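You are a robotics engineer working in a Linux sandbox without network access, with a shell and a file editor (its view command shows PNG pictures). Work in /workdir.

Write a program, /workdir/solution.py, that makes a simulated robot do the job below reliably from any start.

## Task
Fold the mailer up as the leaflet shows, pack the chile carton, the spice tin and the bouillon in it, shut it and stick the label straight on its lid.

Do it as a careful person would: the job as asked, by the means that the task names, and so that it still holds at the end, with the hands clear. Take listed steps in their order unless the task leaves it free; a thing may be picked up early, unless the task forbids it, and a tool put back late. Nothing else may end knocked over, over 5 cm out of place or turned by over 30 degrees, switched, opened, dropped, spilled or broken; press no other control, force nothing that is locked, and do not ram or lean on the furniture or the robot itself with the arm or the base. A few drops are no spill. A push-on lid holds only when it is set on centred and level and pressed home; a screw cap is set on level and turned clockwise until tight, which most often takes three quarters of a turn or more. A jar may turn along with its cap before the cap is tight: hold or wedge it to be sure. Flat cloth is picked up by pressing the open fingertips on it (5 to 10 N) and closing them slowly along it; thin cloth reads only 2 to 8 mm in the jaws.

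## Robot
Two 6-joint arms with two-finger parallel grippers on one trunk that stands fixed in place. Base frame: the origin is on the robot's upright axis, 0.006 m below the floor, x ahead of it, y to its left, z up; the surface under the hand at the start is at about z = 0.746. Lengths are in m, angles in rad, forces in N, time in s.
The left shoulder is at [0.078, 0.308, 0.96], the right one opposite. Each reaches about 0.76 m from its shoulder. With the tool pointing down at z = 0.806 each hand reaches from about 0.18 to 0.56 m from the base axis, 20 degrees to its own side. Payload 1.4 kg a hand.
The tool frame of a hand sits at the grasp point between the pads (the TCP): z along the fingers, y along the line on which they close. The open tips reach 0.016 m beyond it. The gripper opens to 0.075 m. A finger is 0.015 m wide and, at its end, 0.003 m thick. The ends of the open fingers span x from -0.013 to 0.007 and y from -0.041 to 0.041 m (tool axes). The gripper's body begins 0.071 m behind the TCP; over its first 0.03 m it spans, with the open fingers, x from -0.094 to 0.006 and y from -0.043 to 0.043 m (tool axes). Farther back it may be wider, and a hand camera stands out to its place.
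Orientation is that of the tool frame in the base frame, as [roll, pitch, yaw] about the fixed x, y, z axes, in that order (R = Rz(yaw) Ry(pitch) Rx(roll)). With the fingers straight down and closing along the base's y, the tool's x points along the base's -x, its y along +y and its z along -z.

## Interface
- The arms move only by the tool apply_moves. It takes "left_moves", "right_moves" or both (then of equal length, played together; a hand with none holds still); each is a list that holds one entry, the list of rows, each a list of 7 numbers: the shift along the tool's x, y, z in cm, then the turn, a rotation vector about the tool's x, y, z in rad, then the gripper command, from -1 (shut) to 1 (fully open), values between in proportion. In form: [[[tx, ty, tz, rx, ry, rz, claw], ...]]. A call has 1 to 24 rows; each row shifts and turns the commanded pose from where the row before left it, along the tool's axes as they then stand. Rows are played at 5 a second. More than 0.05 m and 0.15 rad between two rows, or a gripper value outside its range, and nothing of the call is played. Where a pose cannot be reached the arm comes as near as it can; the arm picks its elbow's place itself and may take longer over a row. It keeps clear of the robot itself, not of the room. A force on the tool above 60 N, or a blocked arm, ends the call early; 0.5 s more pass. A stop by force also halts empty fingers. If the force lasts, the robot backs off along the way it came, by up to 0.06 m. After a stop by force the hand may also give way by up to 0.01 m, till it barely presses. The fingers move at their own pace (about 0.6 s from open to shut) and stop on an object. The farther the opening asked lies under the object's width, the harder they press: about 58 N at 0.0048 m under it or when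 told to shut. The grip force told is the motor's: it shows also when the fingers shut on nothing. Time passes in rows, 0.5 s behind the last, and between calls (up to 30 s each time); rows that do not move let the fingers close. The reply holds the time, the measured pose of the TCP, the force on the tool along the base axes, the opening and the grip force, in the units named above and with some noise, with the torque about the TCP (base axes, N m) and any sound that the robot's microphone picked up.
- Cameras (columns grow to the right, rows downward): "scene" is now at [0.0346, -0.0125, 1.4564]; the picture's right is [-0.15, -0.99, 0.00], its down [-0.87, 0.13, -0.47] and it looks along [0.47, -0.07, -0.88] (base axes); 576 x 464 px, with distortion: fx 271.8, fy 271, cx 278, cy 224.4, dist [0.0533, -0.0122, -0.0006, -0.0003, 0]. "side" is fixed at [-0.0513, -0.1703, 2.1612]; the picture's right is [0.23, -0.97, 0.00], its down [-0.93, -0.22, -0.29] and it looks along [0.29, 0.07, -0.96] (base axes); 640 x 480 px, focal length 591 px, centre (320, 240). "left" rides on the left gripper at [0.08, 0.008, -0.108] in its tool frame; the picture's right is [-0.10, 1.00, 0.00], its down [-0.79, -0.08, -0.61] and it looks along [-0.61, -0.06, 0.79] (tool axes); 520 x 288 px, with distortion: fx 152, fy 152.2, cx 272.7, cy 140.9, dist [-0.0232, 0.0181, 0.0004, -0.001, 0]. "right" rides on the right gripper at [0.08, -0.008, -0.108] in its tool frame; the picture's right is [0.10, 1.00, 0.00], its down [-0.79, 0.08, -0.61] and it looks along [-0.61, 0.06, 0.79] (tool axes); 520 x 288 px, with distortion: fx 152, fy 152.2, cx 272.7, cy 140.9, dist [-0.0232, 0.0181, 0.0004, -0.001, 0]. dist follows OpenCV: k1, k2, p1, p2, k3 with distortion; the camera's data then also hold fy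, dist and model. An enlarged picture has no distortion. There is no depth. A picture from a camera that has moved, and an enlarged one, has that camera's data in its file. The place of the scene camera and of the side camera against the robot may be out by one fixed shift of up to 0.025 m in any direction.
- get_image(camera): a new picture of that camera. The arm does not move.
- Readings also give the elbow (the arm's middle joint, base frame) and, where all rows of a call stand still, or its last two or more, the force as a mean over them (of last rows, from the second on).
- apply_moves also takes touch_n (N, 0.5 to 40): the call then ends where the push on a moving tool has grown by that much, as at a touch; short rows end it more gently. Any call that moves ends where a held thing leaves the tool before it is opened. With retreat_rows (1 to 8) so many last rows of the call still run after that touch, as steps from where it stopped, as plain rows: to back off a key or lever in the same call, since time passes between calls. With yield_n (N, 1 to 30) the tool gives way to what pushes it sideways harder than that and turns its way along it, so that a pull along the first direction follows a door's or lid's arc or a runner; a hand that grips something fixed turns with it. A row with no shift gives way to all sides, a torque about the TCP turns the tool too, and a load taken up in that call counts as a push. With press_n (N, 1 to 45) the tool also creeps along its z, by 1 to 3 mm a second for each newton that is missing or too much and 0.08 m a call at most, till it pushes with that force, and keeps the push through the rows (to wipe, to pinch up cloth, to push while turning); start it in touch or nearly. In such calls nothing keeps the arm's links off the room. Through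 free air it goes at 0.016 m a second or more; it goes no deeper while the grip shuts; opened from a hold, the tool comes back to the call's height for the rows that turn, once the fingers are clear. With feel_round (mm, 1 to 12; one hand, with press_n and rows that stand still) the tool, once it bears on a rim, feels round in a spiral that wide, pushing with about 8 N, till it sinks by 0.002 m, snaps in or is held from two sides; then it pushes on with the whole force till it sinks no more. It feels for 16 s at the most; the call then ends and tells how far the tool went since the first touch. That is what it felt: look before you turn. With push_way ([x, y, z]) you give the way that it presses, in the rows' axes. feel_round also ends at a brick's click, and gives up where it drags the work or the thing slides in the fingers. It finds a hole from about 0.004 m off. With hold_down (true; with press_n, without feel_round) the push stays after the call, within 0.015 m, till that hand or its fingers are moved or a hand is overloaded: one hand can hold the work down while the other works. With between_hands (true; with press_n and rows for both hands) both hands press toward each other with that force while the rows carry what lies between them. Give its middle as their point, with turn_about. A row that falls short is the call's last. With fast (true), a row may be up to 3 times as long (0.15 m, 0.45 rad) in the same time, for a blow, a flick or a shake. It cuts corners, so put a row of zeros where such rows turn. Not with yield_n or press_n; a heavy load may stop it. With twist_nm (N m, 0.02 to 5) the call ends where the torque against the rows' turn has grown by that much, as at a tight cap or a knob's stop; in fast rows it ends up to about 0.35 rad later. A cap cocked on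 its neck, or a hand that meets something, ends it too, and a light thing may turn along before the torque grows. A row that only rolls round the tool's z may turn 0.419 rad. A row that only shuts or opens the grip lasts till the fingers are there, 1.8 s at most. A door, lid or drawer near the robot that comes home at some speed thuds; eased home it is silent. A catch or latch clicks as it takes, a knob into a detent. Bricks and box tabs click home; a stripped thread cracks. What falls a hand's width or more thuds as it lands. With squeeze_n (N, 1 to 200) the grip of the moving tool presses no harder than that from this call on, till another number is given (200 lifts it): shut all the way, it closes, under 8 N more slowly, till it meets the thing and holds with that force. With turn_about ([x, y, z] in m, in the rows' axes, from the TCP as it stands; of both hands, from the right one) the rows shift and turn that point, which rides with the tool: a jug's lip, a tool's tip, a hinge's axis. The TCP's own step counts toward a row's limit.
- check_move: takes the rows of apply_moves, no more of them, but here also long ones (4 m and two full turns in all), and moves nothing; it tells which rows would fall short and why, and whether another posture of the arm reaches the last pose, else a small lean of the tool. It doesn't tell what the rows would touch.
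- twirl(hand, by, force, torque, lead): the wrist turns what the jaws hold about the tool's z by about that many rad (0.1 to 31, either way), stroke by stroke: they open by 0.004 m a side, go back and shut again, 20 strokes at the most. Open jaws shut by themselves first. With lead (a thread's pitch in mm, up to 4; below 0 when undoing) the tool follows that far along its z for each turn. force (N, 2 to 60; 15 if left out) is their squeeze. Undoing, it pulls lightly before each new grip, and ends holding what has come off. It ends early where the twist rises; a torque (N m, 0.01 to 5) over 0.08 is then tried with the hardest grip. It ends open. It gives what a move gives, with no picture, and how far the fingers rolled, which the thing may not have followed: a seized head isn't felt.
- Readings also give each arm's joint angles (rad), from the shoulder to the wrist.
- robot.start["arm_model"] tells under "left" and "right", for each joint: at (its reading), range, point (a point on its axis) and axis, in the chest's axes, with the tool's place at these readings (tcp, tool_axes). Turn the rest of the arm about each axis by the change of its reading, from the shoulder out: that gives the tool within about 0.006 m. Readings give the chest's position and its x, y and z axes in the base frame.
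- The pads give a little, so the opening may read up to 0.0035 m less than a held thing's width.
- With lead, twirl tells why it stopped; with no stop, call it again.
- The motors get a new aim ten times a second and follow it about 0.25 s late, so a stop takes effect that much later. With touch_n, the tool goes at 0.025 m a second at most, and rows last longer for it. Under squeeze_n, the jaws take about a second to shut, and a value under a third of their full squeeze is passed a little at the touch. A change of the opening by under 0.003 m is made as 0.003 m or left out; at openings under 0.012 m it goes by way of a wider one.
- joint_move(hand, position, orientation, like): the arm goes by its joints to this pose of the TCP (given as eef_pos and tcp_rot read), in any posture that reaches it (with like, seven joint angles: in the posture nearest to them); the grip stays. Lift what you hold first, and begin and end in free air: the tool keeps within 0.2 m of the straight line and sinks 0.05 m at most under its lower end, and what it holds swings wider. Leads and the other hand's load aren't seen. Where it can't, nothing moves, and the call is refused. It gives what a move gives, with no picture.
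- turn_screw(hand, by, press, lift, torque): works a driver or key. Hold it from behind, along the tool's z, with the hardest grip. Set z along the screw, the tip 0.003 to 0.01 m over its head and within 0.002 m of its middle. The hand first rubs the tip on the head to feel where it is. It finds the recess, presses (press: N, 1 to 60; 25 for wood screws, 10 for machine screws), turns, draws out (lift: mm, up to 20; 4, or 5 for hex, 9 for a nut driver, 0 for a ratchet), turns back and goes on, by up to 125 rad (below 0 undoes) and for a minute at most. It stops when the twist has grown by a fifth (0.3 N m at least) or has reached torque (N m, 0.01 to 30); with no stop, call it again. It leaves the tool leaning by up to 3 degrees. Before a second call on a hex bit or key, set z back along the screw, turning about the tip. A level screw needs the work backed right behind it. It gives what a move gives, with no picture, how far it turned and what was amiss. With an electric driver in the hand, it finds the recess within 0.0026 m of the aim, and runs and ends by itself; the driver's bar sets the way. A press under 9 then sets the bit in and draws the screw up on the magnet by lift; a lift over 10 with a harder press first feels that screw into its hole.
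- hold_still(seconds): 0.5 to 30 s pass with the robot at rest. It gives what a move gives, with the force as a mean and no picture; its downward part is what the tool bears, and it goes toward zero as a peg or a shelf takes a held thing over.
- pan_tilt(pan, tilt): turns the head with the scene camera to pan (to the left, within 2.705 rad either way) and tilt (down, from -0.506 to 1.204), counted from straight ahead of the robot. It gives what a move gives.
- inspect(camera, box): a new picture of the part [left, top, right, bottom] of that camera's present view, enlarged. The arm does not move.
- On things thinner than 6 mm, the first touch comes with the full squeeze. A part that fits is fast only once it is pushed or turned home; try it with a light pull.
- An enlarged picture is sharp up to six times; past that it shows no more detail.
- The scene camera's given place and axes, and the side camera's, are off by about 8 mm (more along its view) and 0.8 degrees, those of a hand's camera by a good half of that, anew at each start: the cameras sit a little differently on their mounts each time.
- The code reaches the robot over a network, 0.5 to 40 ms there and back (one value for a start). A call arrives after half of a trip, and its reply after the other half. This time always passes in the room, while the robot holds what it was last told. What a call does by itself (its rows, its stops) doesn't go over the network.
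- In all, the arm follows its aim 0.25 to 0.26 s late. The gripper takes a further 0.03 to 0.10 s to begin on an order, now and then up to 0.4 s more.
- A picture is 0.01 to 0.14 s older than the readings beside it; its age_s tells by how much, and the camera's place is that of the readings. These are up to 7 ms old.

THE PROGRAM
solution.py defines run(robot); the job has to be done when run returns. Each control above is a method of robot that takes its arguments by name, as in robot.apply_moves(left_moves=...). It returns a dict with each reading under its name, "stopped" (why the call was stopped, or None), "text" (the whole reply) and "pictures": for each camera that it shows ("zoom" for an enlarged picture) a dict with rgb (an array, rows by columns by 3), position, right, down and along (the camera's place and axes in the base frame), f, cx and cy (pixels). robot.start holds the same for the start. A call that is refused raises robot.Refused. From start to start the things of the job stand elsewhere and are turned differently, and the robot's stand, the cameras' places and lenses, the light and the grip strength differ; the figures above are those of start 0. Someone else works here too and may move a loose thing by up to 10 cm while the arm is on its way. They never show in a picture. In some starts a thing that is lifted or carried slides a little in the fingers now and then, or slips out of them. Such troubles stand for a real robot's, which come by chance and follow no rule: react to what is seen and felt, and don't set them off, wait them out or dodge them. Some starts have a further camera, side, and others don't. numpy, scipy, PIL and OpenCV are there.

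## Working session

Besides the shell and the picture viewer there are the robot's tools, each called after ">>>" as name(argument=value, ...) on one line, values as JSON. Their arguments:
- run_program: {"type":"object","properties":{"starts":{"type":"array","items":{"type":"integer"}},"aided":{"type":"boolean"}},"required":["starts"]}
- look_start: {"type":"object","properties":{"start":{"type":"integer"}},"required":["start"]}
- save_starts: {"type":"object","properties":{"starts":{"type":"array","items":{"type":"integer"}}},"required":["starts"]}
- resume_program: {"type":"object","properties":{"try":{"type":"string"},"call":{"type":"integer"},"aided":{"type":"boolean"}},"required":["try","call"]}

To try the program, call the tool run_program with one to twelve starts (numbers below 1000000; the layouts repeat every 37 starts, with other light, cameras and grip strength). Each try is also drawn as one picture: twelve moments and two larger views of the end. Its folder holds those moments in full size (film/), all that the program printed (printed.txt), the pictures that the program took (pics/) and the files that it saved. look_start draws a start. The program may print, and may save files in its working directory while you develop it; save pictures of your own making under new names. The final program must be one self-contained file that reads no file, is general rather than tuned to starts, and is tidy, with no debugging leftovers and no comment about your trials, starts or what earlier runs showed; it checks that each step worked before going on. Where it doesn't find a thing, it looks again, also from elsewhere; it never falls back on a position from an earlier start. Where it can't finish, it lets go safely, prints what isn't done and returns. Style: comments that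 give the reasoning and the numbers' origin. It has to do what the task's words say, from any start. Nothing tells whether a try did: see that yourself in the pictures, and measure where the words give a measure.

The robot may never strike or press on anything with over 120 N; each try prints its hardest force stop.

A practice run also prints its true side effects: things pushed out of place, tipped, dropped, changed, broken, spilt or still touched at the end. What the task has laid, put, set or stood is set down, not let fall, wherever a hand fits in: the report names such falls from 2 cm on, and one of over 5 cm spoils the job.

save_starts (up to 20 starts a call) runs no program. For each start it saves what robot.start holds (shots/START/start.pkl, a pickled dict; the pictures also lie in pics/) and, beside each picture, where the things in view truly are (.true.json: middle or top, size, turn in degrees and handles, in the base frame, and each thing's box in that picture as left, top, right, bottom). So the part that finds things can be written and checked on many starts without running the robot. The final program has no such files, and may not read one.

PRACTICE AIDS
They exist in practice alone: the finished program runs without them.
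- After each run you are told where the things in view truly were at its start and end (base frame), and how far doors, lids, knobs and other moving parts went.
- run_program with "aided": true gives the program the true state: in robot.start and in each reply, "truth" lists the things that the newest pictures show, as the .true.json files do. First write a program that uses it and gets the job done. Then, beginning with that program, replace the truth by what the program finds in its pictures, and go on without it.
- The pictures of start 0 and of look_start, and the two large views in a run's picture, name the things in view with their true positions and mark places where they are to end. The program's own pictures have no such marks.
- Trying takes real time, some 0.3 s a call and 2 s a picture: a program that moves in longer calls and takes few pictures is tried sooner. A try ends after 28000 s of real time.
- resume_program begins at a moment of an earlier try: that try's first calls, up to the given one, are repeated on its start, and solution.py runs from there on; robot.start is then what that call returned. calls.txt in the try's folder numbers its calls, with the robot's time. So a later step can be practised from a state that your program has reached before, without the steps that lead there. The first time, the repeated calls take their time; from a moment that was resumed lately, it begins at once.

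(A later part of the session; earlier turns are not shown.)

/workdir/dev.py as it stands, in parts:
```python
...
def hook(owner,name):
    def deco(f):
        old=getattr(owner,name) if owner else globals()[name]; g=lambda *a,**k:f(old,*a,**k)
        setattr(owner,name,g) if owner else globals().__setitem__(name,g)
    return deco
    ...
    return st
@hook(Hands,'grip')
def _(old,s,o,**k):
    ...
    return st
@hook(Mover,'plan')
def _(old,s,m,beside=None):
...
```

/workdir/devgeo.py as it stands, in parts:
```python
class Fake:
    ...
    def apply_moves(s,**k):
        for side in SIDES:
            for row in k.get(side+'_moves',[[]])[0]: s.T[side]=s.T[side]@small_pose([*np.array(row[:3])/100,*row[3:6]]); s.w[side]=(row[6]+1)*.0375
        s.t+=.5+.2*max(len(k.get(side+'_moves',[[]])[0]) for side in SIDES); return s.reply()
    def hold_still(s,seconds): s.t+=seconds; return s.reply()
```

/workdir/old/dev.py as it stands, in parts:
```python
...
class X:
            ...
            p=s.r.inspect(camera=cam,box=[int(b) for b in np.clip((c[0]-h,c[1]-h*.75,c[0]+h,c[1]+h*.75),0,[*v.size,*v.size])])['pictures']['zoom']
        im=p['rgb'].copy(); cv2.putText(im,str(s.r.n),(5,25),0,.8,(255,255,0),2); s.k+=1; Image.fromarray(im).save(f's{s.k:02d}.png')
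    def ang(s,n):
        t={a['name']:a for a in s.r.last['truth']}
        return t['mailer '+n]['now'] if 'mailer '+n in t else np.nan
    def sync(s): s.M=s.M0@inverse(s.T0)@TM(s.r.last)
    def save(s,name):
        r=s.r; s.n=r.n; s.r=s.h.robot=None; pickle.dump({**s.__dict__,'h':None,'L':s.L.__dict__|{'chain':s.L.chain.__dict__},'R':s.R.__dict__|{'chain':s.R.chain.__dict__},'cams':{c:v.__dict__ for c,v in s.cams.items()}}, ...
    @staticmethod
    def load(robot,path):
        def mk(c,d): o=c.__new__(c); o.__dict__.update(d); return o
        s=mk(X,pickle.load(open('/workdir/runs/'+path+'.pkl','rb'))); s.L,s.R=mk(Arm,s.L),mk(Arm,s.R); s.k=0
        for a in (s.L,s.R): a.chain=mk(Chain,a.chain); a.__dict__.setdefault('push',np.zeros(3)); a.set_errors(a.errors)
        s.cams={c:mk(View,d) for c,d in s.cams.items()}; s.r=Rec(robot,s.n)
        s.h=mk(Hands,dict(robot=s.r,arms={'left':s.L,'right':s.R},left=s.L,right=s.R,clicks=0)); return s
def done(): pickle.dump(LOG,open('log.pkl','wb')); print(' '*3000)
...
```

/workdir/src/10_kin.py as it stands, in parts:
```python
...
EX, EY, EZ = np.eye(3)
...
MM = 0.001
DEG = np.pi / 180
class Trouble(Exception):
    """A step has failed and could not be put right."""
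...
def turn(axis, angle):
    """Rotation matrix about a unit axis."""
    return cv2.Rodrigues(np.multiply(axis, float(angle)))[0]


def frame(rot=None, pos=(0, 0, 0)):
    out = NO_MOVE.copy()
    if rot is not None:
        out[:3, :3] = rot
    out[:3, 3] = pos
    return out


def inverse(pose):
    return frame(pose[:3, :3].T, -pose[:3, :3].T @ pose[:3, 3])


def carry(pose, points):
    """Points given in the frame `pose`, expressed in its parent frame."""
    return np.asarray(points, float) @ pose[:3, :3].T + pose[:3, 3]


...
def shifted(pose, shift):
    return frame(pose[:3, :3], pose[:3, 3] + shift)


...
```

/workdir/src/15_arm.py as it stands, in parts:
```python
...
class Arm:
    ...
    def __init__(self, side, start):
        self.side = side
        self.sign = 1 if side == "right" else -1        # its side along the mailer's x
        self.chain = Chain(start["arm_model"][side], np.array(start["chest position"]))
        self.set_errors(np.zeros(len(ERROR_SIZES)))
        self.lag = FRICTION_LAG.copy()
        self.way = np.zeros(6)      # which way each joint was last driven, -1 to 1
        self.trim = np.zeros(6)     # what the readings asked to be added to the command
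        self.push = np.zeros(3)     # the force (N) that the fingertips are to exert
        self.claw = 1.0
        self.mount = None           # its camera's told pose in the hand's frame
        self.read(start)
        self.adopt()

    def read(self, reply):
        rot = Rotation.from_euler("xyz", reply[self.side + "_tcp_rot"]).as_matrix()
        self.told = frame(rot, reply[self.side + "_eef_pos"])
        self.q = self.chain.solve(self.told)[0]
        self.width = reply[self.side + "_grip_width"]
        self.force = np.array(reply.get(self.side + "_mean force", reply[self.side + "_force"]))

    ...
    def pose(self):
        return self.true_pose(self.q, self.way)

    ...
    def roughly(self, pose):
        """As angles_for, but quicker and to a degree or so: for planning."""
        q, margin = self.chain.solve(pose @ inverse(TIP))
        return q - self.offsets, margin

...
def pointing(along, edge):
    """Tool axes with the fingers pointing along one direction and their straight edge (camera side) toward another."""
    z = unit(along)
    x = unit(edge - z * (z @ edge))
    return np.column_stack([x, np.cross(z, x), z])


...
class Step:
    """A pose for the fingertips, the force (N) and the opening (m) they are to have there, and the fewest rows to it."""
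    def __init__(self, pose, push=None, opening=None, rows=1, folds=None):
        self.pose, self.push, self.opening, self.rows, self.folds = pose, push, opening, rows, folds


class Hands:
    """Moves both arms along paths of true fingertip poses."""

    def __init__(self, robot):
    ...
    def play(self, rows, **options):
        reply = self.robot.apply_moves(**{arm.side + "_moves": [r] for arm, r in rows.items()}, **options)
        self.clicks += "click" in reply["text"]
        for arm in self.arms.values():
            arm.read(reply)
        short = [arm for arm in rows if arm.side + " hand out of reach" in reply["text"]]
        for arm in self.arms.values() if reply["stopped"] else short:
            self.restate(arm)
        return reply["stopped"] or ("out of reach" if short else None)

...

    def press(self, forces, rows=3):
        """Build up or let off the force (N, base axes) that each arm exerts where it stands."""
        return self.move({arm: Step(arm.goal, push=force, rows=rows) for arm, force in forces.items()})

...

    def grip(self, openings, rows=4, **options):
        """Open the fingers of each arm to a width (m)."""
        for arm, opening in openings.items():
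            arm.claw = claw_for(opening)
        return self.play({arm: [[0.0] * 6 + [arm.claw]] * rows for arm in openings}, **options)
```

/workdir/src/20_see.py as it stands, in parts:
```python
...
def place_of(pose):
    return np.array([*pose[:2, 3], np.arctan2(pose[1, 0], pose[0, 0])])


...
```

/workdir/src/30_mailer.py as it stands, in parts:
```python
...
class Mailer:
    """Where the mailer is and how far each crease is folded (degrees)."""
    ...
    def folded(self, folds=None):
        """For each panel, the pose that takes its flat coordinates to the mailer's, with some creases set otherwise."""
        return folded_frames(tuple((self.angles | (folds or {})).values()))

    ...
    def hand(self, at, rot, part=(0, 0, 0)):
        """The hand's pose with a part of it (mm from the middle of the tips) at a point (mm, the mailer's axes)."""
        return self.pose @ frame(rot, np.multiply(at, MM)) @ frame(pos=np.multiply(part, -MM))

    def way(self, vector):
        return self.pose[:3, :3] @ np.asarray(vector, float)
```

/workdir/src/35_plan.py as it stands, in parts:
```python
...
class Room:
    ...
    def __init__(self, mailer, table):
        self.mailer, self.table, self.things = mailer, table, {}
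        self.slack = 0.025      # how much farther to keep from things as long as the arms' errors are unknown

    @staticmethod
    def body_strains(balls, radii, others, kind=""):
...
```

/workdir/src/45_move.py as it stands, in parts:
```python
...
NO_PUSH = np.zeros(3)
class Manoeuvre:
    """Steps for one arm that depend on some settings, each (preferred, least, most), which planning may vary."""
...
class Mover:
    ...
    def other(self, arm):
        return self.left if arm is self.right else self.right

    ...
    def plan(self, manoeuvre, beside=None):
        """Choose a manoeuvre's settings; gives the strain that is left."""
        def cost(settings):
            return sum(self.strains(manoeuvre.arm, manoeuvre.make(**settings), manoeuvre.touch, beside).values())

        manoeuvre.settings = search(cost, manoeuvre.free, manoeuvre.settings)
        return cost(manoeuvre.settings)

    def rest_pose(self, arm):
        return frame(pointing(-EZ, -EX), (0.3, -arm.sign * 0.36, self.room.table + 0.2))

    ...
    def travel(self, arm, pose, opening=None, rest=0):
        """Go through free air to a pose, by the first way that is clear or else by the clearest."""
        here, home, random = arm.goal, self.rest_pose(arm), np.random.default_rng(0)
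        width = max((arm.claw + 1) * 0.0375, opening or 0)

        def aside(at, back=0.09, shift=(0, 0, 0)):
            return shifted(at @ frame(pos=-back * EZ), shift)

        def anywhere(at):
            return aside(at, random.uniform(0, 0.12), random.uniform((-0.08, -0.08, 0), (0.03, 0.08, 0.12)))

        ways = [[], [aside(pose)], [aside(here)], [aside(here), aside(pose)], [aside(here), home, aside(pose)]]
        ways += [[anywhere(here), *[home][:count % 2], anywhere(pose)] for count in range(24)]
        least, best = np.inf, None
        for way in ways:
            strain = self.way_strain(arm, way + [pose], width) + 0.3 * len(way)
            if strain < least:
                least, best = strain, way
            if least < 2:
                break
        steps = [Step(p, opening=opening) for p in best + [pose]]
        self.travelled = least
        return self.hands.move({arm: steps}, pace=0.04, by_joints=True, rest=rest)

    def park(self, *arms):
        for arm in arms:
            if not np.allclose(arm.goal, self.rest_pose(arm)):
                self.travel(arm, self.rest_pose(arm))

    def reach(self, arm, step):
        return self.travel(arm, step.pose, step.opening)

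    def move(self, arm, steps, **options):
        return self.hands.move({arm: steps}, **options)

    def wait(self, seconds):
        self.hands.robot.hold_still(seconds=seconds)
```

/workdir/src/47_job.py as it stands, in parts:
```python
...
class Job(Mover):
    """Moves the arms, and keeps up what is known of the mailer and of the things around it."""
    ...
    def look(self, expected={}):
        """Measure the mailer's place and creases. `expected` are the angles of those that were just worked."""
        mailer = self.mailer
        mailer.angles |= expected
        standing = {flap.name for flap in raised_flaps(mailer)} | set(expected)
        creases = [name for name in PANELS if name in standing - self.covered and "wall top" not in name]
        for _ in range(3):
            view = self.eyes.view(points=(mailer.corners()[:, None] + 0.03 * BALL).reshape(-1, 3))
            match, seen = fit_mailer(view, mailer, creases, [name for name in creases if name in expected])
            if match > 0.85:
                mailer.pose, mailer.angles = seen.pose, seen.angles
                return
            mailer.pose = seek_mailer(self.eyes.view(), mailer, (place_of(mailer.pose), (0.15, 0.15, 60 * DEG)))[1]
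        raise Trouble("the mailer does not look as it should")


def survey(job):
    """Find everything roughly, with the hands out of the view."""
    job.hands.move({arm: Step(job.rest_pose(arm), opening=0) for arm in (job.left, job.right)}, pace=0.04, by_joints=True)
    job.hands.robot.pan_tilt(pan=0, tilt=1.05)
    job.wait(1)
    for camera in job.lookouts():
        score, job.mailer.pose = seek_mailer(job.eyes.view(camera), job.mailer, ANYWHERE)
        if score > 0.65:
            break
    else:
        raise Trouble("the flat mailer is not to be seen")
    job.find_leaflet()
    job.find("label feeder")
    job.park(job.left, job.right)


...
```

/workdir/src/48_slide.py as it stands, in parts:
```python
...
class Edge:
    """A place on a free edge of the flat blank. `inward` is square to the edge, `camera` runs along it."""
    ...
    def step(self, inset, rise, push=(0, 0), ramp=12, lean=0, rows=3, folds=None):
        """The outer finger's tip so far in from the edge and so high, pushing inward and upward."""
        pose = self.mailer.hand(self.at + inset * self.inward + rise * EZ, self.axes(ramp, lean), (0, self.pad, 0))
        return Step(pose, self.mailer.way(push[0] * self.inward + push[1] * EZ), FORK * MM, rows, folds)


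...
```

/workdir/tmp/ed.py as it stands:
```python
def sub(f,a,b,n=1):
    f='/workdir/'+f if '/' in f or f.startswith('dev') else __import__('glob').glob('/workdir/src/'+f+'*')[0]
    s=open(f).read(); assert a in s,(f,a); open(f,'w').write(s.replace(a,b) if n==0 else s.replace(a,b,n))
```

```bash
cd /workdir && rm -f .gitignore && python3 - <<'E'
exec(open('tmp/ed.py').read())
sub('15','''        reply = self.robot.apply_moves(**{arm.side + "_moves": [r] for arm, r in rows.items()}, **options)
''','''        try:
            reply = self.robot.apply_moves(**{arm.side + "_moves": [r] for arm, r in rows.items()}, **options)
        except self.robot.Refused as refusal:
            reply = self.robot.hold_still(seconds=0.5) | {"stopped": str(refusal)}
''')
sub('15','''pose, push, opening, rows, folds

''','''pose, push, opening, rows, folds

    def held(self, seconds):
        return [self, Step(self.pose, self.push, rows=round(5 * seconds), folds=self.folds)]

''')
sub('15','''        self.mount = None ''','''        self.holding = False
        self.mount = None ''')
sub('35','''    @staticmethod
    def body_strains(balls, radii, others, kind=""):
''','''    def body_strains(self, balls, radii, others, kind=""):
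        radii = radii + self.caution
''')
sub('35','''are unknown
''','''are unknown
        self.caution = 0.0      # and how much farther from the robot itself, once it has refused a move
''')
s=open('src/45_move.py').read(); a=s.index('        steps = [Step(p, opening=opening) for p in best')
s=s[:a]+'''        self.travelled = least
        self.move(arm, [Step(p, opening=opening) for p in best + [pose]], pace=0.04, by_joints=True, rest=rest)

    def reach(self, arm, step):
        self.travel(arm, step.pose, step.opening)

    def parked(self, arm):
        return np.allclose(arm.goal, self.rest_pose(arm), atol=0.03)

    def park(self, *arms):
        for arm in arms:
            if not self.parked(arm):
                self.travel(arm, self.rest_pose(arm))

    def withdraw(self, *arms):
        """Let off any push, let go, lift the fingers and park."""
        for arm in arms:
            if not self.parked(arm):
                opened = [Step(arm.goal, opening=arm.width + 0.028, rows=4)] * arm.holding
                lifted = Step(shifted(arm.goal, (0.06 if arm.holding else 0.03) * EZ), rows=2)
                self.hands.move({arm: [Step(arm.goal, NO_PUSH, rows=3), *opened, lifted]}, rest=0)
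                self.park(arm)
            arm.holding = False

    def move_both(self, paths, **options):
        if min(arm.roughly(step.pose)[1] for arm, steps in paths.items() for step in steps) < -0.08:
            raise Trouble("that is out of reach")
        stopped = self.hands.move(paths, **options)
        if stopped:
            self.room.caution += 5 * MM * ("meet" in stopped or "reach" in stopped)
            raise Trouble(stopped)

    def move(self, arm, steps, **options):
        self.move_both({arm: steps}, **options)

    def grip(self, arm, force):
        arm.claw, arm.holding = -1.0, True
        self.move(arm, [Step(arm.goal, rows=5)], squeeze_n=force)

    def wait(self, seconds):
        self.hands.robot.hold_still(seconds=seconds)


'''
open('src/45_move.py','w').write(s)
s=open('src/15_arm.py').read(); a=s.index('    def grip(self, openings'); s=s[:a]+'\n'; a=s.index('    def press(self'); b=s.index('    def move(self'); s=s[:a]+s[b:]; open('src/15_arm.py','w').write(s)
s=open('dev.py').read(); a=s.index("@hook(Hands,'grip')"); b=s.index("@hook(Mover,'plan')"); open('dev.py','w').write(s[:a]+s[b:])
sub('47','''def survey(job):''','''def insist(job, what, done, act, creases=(), tries=3):
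    """Do a step, and again as long as the pictures do not show it done. `creases` are those that it may move."""
    for _ in range(tries):
        if done():
            return
        try:
            act()
        except Trouble as trouble:
            print(f"While trying to {what}: {trouble}.")
        job.withdraw(job.left, job.right)
        job.look({name: job.mailer.angles[name] for name in creases})
    if not done():
        raise Trouble(f"could not {what}")


def survey(job):''')
E
cat > src/50_fold.py <<'E'
# ------------------------------------------------------- folding up the tray

# A crease springs back to about 0.58 of the angle at which it was held for some seconds. So each is folded to
# about 150 degrees to rest at 90. The steps below give mm and degrees in the mailer's frame, and forces in N.

class Fold(Manoeuvre):
    """A manoeuvre that is to leave some creases at these angles; the first of them at no less than `least`."""

    def __init__(self, arm, make, touch, leaves, least, play=Job.move, **free):
        super().__init__(arm, make, touch, **free)
        self.leaves, self.least, self.play, self.crease = leaves, least, play, next(iter(leaves))
        self.tries = 0


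def leaning(arm, out, back=0, spin=0):
    """Tool axes (in the mailer's) of a hand that leans to its own side and back toward the robot, in degrees.
    Its camera is on the robot's side; a spin of 90 brings that to the hand's own side."""
    return (turn(EY, arm.sign * out * DEG) @ turn(EX, back * DEG) @ turn(EZ, arm.sign * spin * DEG)
            @ pointing(-EZ, -EY))


def swaying(**leans):
    """Settings for a hand's lean at the start of a manoeuvre and at its end."""
    return leans | {"last_" + name: value for name, value in leans.items()}


def swayed(arm, leans, share):
    share = np.clip(share, 0, 1)
    return leaning(arm, *((1 - share) * leans[name] + share * leans["last_" + name] for name in ("out", "back", "spin")))


def polar(radius, degrees):
    return radius * np.cos(degrees * DEG), radius * np.sin(degrees * DEG)


def moved(steps, shift):
    return [Step(shifted(step.pose, shift), step.push, step.opening, step.rows) for step in steps]


def pressing(x, y, force):
    """A way to hold the mailer: pressed on the table, where that is clear of the other hand's steps."""
    def hold(job, arm, beside):
        def make(x, y, out, back, spin):
            above, near, on = (job.mailer.hand((x, y, z), leaning(arm, out, back, spin)) for z in (30, 10, 3))
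            return [Step(above, opening=0), Step(near, rows=2), Step(on, rows=3), Step(on, -force * EZ)]

        *steps, last = job.steps_for(Manoeuvre(arm, make, x=x, y=y, out=(30, 0, 55), back=(15, -15, 45), spin=(0, -90, 130)), beside)
        job.reach(arm, steps[0])
        job.move(arm, steps[1:], rest=0)
        # The robot calls a press that needs too great a lead "blocked" and lets off: then press less.
        for less in (0, 5, 10):
            if not job.hands.move({arm: Step(last.pose, (less - force) * EZ, rows=4)}):
                break

    return hold


def fold_in_turn(job, hold, *folds):
    """Make some folds with one hand while the other holds the mailer."""
    mailer, arm = job.mailer, folds[0].arm

    def left_to_do():
        return [fold for fold in folds if mailer.angles[fold.crease] < fold.least]

    def attempt():
        todo, before, steps = left_to_do(), dict(mailer.angles), []
        for fold in todo:
            steps += job.steps_for(fold)
            mailer.angles |= fold.leaves
        mailer.angles = before
        hold(job, job.other(arm), steps)
        job.look_if_still()
        for fold in todo:
            first, *steps = job.steps_for(fold)
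            job.reach(arm, first)
            fold.tries += 1
            fold.play(job, arm, steps)
            mailer.angles |= fold.leaves
            job.park(arm)
            if fold is not todo[-1]:
                job.look(fold.leaves)
            if fold in left_to_do():
                break

    insist(job, "fold the " + " and the ".join(fold.crease for fold in folds), lambda: not left_to_do(), attempt,
           [name for fold in folds for name in fold.leaves], tries=3 + len(folds))


def prising(edge, force, lift, load):
    """The tip is blunt and cannot wedge under flat card. So it lifts the edge by friction and eases it down:
    the crease's own friction then keeps the edge a good mm off the table, which is enough for the tip."""
    return [edge.step(-6, 30), edge.step(-3, 8), edge.step(-2.5, -2), edge.step(0, -2, (force, -1)),
            edge.step(0, 0, (force, 0.5), rows=2), edge.step(lift ** 2 / 200, lift, (force, load), rows=6),
            edge.step(0, 0.4 * lift, (force / 2, 0.5), rows=5), edge.step(-1, 0.35 * lift, rows=4),
            edge.step(-4, 0.3 * lift, rows=2), edge.step(-2.5, -2), edge.step(0, -2, (0.75 * force, -1))]


def prise_and_fold(job, arm, steps):
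    """Play the prising steps but the first, and those that follow, all raised to where the table was felt."""
    job.move(arm, steps[:3])
    # Going on from where the tip has stuck leaves no force along the edge, which would make it slide off.
    stuck = arm.pose[:3, 3] - arm.goal[:3, 3] - 1.8 * MM * EZ
    job.move(arm, moved(steps[3:5], stuck))
    felt = np.clip(stuck[2], -2 * MM, 1.5 * MM) * EZ
    job.move(arm, moved(steps[5:6], (stuck + felt) / 2) + moved(steps[6:10], felt), rest=0)
    job.move(arm, moved(steps[10:13], felt), rest=0)
    job.move(arm, moved(steps[13:], felt))


def front_wall_lift(job):
    def make(x, ramp, lean):
        edge = Edge(job.mailer, (x, -129.4), EY, EX)

        def behind(angle, radius, force=5.8):
            run, rise = polar(radius, angle)
            return edge.step(63 - run, rise, polar(force, np.interp(angle, (0, 25, 60, 150), (0, 32, 25, -60))),
                             np.interp(angle, (60, 100), (ramp, 10)), np.interp(angle, (25, 100), (0, lean)),
                             folds={"front wall": angle})

        # A first bend of 25 degrees leaves the edge 5 mm up, for a better purchase. Past 145 the ears would buckle.
        now = job.mailer.angles["front wall"]
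        if now < 25:
            steps = prising(edge, 8.5, 9, 1.5) + [behind(0, 62), behind(10, 61), behind(25, 60), behind(12, 62, 3), behind(3, 64, 0)]
        else:
            steps = moved([behind(now - 20, 75, 0)], 0.02 * EZ)
        steps += [behind(angle, np.interp(angle, (0, 60), (60, 50))) for angle in (0, 10, 25, 40, 55, 70, 90, 110, 128) if angle > now - 25]
        fold.play = prise_and_fold if now < 25 else Job.move
        return steps + behind(144, 50).held(15) + [behind(115, 50, 3), behind(90, 50, 0), behind(57, 50, 0)]

    fold = Fold(job.right, make, {"front wall": 40}, {"front wall": 83, "left front ear": -5, "right front ear": -5}, 76,
                x=(50, 20, 85), ramp=(22, 12, 24), lean=(25, 0, 35))
    return fold


def on_front_wall(mailer, arm, x, lean, radius=40, angle=None):
    """The pose of a hand that has the front wall between its fingers."""
    wall = mailer.pose @ mailer.folded(angle and {"front wall": angle})["front wall"]
    rot = turn(EZ, arm.sign * lean * DEG) @ pointing(EY, arm.sign * EX)
    return wall @ frame(rot, np.array([arm.sign * x, -66.5 - radius, 0]) * MM)


def blank_tipping(job, place):
    """Lift the blank's left side by its front wall, draw it to a place and set it down."""
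    mailer = job.mailer

    def make(x, lean):
        def at(pose, **more):
            return on_front_wall(Mailer(pose, mailer.angles), job.right, x, lean, **more)

        hinge = frame(pos=(0.2, 0, 0))
        tipped = hinge @ frame(turn(EY, 11 * DEG)) @ inverse(hinge)
        return [Step(at(mailer.pose, radius=85), opening=0.04), Step(at(mailer.pose), rows=3),
                Step(at(mailer.pose @ tipped), opening=0, rows=5), Step(at(place @ tipped)),
                Step(at(place), rows=5), Step(at(place, angle=108), -4 * EZ), Step(at(place), NO_PUSH, rows=5),
                Step(at(place), opening=0.04, rows=3), Step(at(place, radius=85))]

    return Manoeuvre(job.right, make, {"front wall": 40}, x=(30, 25, 60), lean=(15, 0, 35))


def under_lid(mailer, back, ahead, down=0.4, load=1.0, out=0):
    """The left fingers under the lid, with the back wall at some angle. The wing's crease is weak, so they level
    out and slide on from the wing as soon as the lid is high enough."""
    folds = {"back wall": back, "lid": load * np.interp(back, (0, 31, 70, 125), (0, 10, 10, 4)), "left lid wing": 25 * load * (back < 60)}
    lid = mailer.folded(folds)["lid"]
    x, depth = np.interp(back, (0, 12, 25, 50), (-118, -108, -80, -70)), np.interp(back, (12, 50), (10, 5))
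    y = np.interp(back, (70, 125), (205, 135))      # at last by its crease, or it would bend down on the front wall
    at = carry(lid, np.array([x, y, -depth]) * MM) / MM
    at[2] = max(at[2], 7)
    push = mailer.way(350 / (y - 66.5) * load * min(1, back / 31) * lid[:3, 2])
    rot = pointing((*polar(1, ahead), -np.interp(back, (0, 12, 25, 40, 80, 125), (0.57, 0.3, 0.05, 0, 0.1, down))), -EY)
    return Step(mailer.hand(at - (*polar(out, ahead), 0), rot), push, 0, folds=folds)


def lid_lift(job):
    def make(ahead):
        near = under_lid(job.mailer, 0, ahead, load=0, out=45)
        return (moved([near], 0.03 * EZ) + [near] + [under_lid(job.mailer, back, ahead, load=load) for back, load in (
            (0, 1), (12, 1), (25, 1), (40, 1), (55, 1), (70, 1), (55, 0.5), (38, 0))] + [under_lid(job.mailer, 28, ahead, load=0, out=100)])

    return Manoeuvre(job.left, make, {"left lid wing": 120, "lid": 40}, ahead=(10, 0, 35))


def start_back_wall(job, place):
    """The back wall has no free edge, so it is raised by the lid's left wing. To let the left fingers under that,
    the right hand tips the blank up, and meanwhile draws it to where the rest is done."""
    tipping = job.steps_for(blank_tipping(job, place))
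    job.reach(job.right, tipping[0])
    job.look_if_still()
    job.move(job.right, tipping[1:2])
    job.grip(job.right, 30)
    job.move(job.right, tipping[2:4])
    job.mailer.pose = place
    lift = lid_lift(job)
    steps = job.steps_for(lift)
    job.reach(job.left, steps[0])
    job.move(job.left, steps[1:3])
    job.move(job.right, tipping[4:])
    job.right.holding = False
    job.look()
    steps = lift.steps()[3:]
    pressing((0, -40, 50), (0, -25, 25), 20)(job, job.right, steps)
    job.move(job.left, steps)
    job.mailer.angles["back wall"] = 33


def back_wall_push(job):
    def make(ahead, last_ahead, down):
        def at(back, **more):
            return under_lid(job.mailer, back, np.interp(back, (50, 110), (ahead, last_ahead)), down, **more)

        now = job.mailer.angles["back wall"]
        steps = moved([at(now - 7, load=0, out=out) for out in (100, 0)], 0)
        steps += [at(back, load=min((back - now) / 35, 1)) for back in (55, 70, 85, 100, 115, 130) if back > now]
        return steps + at(148).held(15) + [at(120, load=0.7), at(105, load=0.4), at(90, load=0.2), at(73, load=0), at(73, load=0, out=100)]

    return Fold(job.left, make, {"left lid wing": 120, "lid": 40}, {"back wall": 83, "lid": 0, "left back ear": -5, "right back ear": -5},
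                76, ahead=(10, 0, 35), last_ahead=(-10, -25, 15), down=(0.5, 0.2, 0.9))


def ear_push(job, arm, end):
    """Push an ear round with the shut fingers; `end` is -1 at the front wall and 1 at the back wall.
    The push is low and far out: higher up it would tip the wall, till the ear's corner locked on the card below."""
    mailer, name = job.mailer, f"{arm.side} {'front' if end < 0 else 'back'} ear"

    def make(**leans):
        def behind(angle, force=0.0, up=0):
            ear = mailer.folded({name: angle})[name]
            at = carry(ear, np.array([arm.sign * 151, end * 88, -6]) * MM) / MM
            return Step(mailer.hand(at + up * EZ, swayed(arm, leans, angle / 155)), mailer.way(force * ear[:3, 2]), 0,
                        folds={name: max(angle, now)})

        now = mailer.angles[name]
        *pushes, last = (behind(angle, 1.4) for angle in np.linspace(now, 157, 7))
        return [behind(now - 25, up=55), behind(now - 25), *pushes, *last.held(4), behind(118), behind(76), behind(76, up=55)]

    return Fold(arm, make, {f"{arm.side} front ear": 60, f"{arm.side} back ear": 60, name: 3}, {name: 90}, 72,
                **swaying(out=(20, 0, 55), back=(10, -25, 35), spin=(0, -90, 130)))


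def wall_nudge(job, arm, end):
    """Folding the ears has drawn the front and back wall outward, which lifts the ears too high for the side walls to
    close over them. A folded crease stays where it is put within some degrees, so a nudge sets them upright again."""
    mailer = job.mailer
    wall, panel, y = ("front wall", "front wall", -120) if end < 0 else ("back wall", "tuck flap", 298)

    def make(x, out, back, spin):
        def behind(angle, load=0, up=0):
            folds = {wall: max(angle, now)} | ({"lid": 14 * load, "tuck flap": 4 * load} if end > 0 else {})
            at = carry(mailer.folded(folds | {wall: angle})[panel], np.array([arm.sign * x, y, -6]) * MM) / MM
            return Step(mailer.hand(at + up * EZ, leaning(arm, out, back, spin)), mailer.way(-end * EY * load * 130 / at[2]), 0, 2, folds)

        now = mailer.angles[wall]
        clear = min(now, 85) - (15 if end < 0 else 5)
        return [behind(clear, up=35), behind(clear), *behind(92, 1).held(1), behind(clear), behind(clear, up=35)]

    def play(job, arm, steps):
        job.move(arm, steps)
        fold.least -= 4     # what a nudge cannot give has to do

    fold = Fold(arm, make, {panel: 35}, {wall: 87}, 86, play, x=(72, 40, 74), out=(40, 0, 70), back=(10, -15, 40), spin=(0, -90, 130))
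    return fold


def side_folds(arm, outer, rolled):
    return {arm.side + " outer wall": outer, arm.side + " wall top": rolled / 2, arm.side + " inner wall": rolled / 2}


def on_inner_wall(outer, rolled, along):
    """Where (mm out and up) a point on the inner wall's back is, so far from its crease, and the wall's heading."""
    heading = outer + rolled
    return (103.3, 0) + np.sum([polar(63, outer), polar(6.9, outer + rolled / 2), polar(along, heading),
                                polar(2.5, heading - 90)], axis=0), heading


def side_lift(job, arm):
    """Raise a side's outer wall, with the inner wall as its handle."""
    def make(y, lean):
        edge = Edge(job.mailer, (arm.sign * 234.7, y), -arm.sign * EX, -EY)

        def under(outer, load=1.0, up=0):
            rolled = 0.8 * load * min(outer, 36)
            (x, z), heading = on_inner_wall(outer, rolled, 45)
            return edge.step(234.7 - x, max(z - np.interp(heading, (10, 45), (12, 0)), 3) + up,
                             polar(2.2 * load * min(outer / 31, 1), 90 - heading), np.clip(105 - heading, 10, 45),
                             np.interp(outer, (0, 60), (0, lean)), 1, side_folds(arm, outer, rolled))

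        return (prising(edge, 5, 22, 0.7) + [edge.step(3, 5, (2, 1), 25)] + [under(outer) for outer in (12, 25, 40, 58, 75)]
                + under(90).held(3) + [under(72, 0.6), under(54, 0.2), under(54, 0.2, 45)])

    return Fold(arm, make, {arm.side + " inner wall": 60}, side_folds(arm, 54, 8), 30, prise_and_fold, y=(0, -10, 10), lean=(5, 0, 30))


def side_roll(job, arm):
    """Roll an inner wall over the ears with the inner finger; the outer one comes down behind the outer wall."""
    mailer = job.mailer

    def make(y, back):
        def finger(x, z, out, opening, which):
            rot = leaning(arm, out, back)
            return mailer.hand((arm.sign * x, y, z), rot, (0, np.sign(rot[0, 1]) * arm.sign * which * opening / 2, 0))

        def over(outer, rolled, load=1.0, off=0):
            (x, z), heading = on_inner_wall(outer, rolled, np.interp(rolled, (110, 156), (46, 56)))
            x, z = np.add((x, z), polar(off, heading - 90))
            opening = min(np.interp(heading, (100, 150), (30, 72)), np.interp(heading, (180, 215), (122 if fresh else 107, 107)) - x * (heading > 140))
            # At last the outer finger takes the sideways part of the push.
            sideways, upward = polar(load * np.interp(rolled, (0, 40, 180), (0, 2.5, 3.5)), heading + 90)
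            return Step(finger(x, z, np.interp(heading, (100, 180, 240), (30, 15, 3)), opening, -1),
                        mailer.way((arm.sign * min(sideways, 0), 0, upward)), opening * MM, 2, side_folds(arm, outer, rolled))

        def behind(outer):
            x, z = np.add((103.3, 0), polar(54, outer - 3))
            return Step(finger(x, z, 42, 56, 1), NO_PUSH, 0.056, 2, side_folds(arm, outer, rolled))

        outer, top, inner = (mailer.angles[name] for name in side_folds(arm, 0, 0))
        rolled = top + inner
        fresh = rolled < 45
        if fresh:
            steps = [over(outer, rolled, 0, 20), over(outer, rolled, 0, 3), over((outer + 90) / 2, rolled + 15, 0.7)]
        else:       # it has sprung open again, and would now run into the ears if the outer wall were not set up first
            steps = [behind(angle) for angle in np.linspace(outer - 12, 92, 4)]
        steps += [over(90, angle) for angle in np.linspace(max(rolled, 30), 156, 8)]
        return steps + [Step(finger(100, z, 0, 0, 0), NO_PUSH, 0.03, 3, side_folds(arm, 90, 180)) for z in (12, 90)]

    touch = dict.fromkeys([*side_folds(arm, 0, 0), arm.side + " front ear", arm.side + " back ear"], 80)
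    return Fold(arm, make, touch, dict(reversed(side_folds(arm, 90, 180).items())), 84, roll_and_lock, y=(-5, -30, 10), back=(15, 0, 30))


def roll_and_lock(job, arm, steps):
    *rolling, low, high = steps
    job.move(arm, rolling, rest=0)
    # The tabs jam on the floor 20 mm short of their slots. Pulling up and rocking the hand lifts them along.
    arm.holding = True
    for out in (6, -4, 9, -6, 12):
        rocked = frame(turn(job.mailer.way(EY), arm.sign * out * DEG) @ low.pose[:3, :3], low.pose[:3, 3])
        job.move(arm, [Step(rocked, 11 * EZ, 0, 3)], rest=6, squeeze_n=200)
        if arm.width < 0.012:       # three layers of card; now a loose grip lets the tabs drop in
            job.move(arm, [Step(low.pose, -20 * EZ, rows=3)], rest=6, squeeze_n=12)
            break
    job.move(arm, [Step(step.pose, NO_PUSH, arm.width + 0.02, 3) for step in (low, high)])
    arm.holding = False


def front_wall(job):
    fold_in_turn(job, pressing((0, -60, 40), (10, -10, 45), 30), front_wall_lift(job))


def back_wall(job):
    insist(job, "lift the back wall", lambda: job.mailer.angles["back wall"] > 22, lambda: start_back_wall(job, job.work_place),
           ["back wall", "left lid wing"])
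    fold_in_turn(job, pressing((138, 125, 160), (0, -30, 30), 30), back_wall_push(job))


ON_FLOOR = pressing((0, -60, 60), (0, -35, 35), 20)


def ears(job):
    for arm in (job.right, job.left):
        fold_in_turn(job, ON_FLOOR, *(ear_push(job, arm, end) for end in (-1, 1)))
    fold_in_turn(job, ON_FLOOR, *(wall_nudge(job, job.left, end) for end in (-1, 1)))


def sides(job):
    left, right = job.left, job.right
    fold_in_turn(job, ON_FLOOR, side_lift(job, left))
    for arm in (right, left):
        fold_in_turn(job, ON_FLOOR, side_lift(job, arm), side_roll(job, arm))
        locked = side_folds(arm, 90, 180) | {f"{arm.side} {end} ear": 90 for end in ("front", "back")}
        job.mailer.angles |= locked
        job.covered |= set(locked)


E
python3 - <<'E'
exec(open('/workdir/tmp/ed.py').read())
sub('45','''    def rest_pose(self''','''    def steps_for(self, manoeuvre, beside=None):
        self.plan(manoeuvre, beside)
        return manoeuvre.steps()

    def rest_pose(self''')
sub('47','''does not look as it should")
''','''does not look as it should")

    def look_if_still(self):
        """Look again once a hand has arrived: someone may have moved the mailer meanwhile."""
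        before = self.mailer.pose
        self.look()
        if np.linalg.norm(place_of(inverse(before) @ self.mailer.pose) * (1, 1, 0.1)) > 0.012:
            raise Trouble("the mailer has moved")
''')
E
grep -n "down\|click" runs/04[1-4]_start31/printed.txt | cut -c1-170 | tail -30; cat exp/f7.py | head -30
```

```text
runs/043_start31/printed.txt:15:253 down r[100  -5  12] e[-8  1 25] F[ 2 -9 28] w59.2/55 F90 B90 Rfe113 Rbe113 Ro77
runs/044_start31/printed.txt:6:208 down 200 l[-100   -9   12] e[-3 -6 -1] F[-1 -2 23] w8.7/43 M[387, 26, 738]/-86/0 Lt73 Li107
runs/044_start31/printed.txt:7:209 down 30 l[-100   -9   12] e[-4 -6 -1] F[ 0 -2 24] w8.7/29 
runs/044_start31/printed.txt:8:210 down 20 l[-100   -9   12] e[-4 -6 -1] F[ 0 -2 23] w9.0/24 Lt74 Li106
runs/044_start31/printed.txt:9:  !! 211 apply_moves heard: click, click
runs/044_start31/printed.txt:10:211 down 12 l[-100   -9   12] e[-4 -5 -2] F[ 0 -1 22] w9.3/12 Lt80 Li101
runs/044_start31/printed.txt:15:223 down 200 r[100  -6  12] e[ 2 -4 -6] F[ 2 -3 22] w8.4/54 Rt73 Ri107
runs/044_start31/printed.txt:16:224 down 30 r[100  -6  12] e[ 2 -4 -6] F[ 1 -3 23] w8.7/29 
runs/044_start31/printed.txt:17:225 down 20 r[100  -6  12] e[ 2 -4 -6] F[ 2 -3 23] w8.7/24 Rt74 Ri106
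runs/044_start31/printed.txt:18:226 down 12 r[100  -6  12] e[ 2 -4 -7] F[ 1 -2 22] w9.0/13 Rt79 Ri101
runs/044_start31/printed.txt:19:  !! 227 apply_moves heard: click, click
def run(robot):
    x=X.load(robot,'012_start31/cal'); j=DevJob.of(x); A=j.mailer.angles
    raise_front_wall(j); x.save('front')
    if A['front wall']>70:
        raise_back_wall(j,frame(turn(EZ,-86*DEG),(.385,0.04,x.M0[2,3]))); x.save('back')
        for k,chk in enumerate(('back wall','right back ear','left back ear','right inner wall')):
            if A[chk]<70: break
            fold_sides(j,[k])
    done()
```

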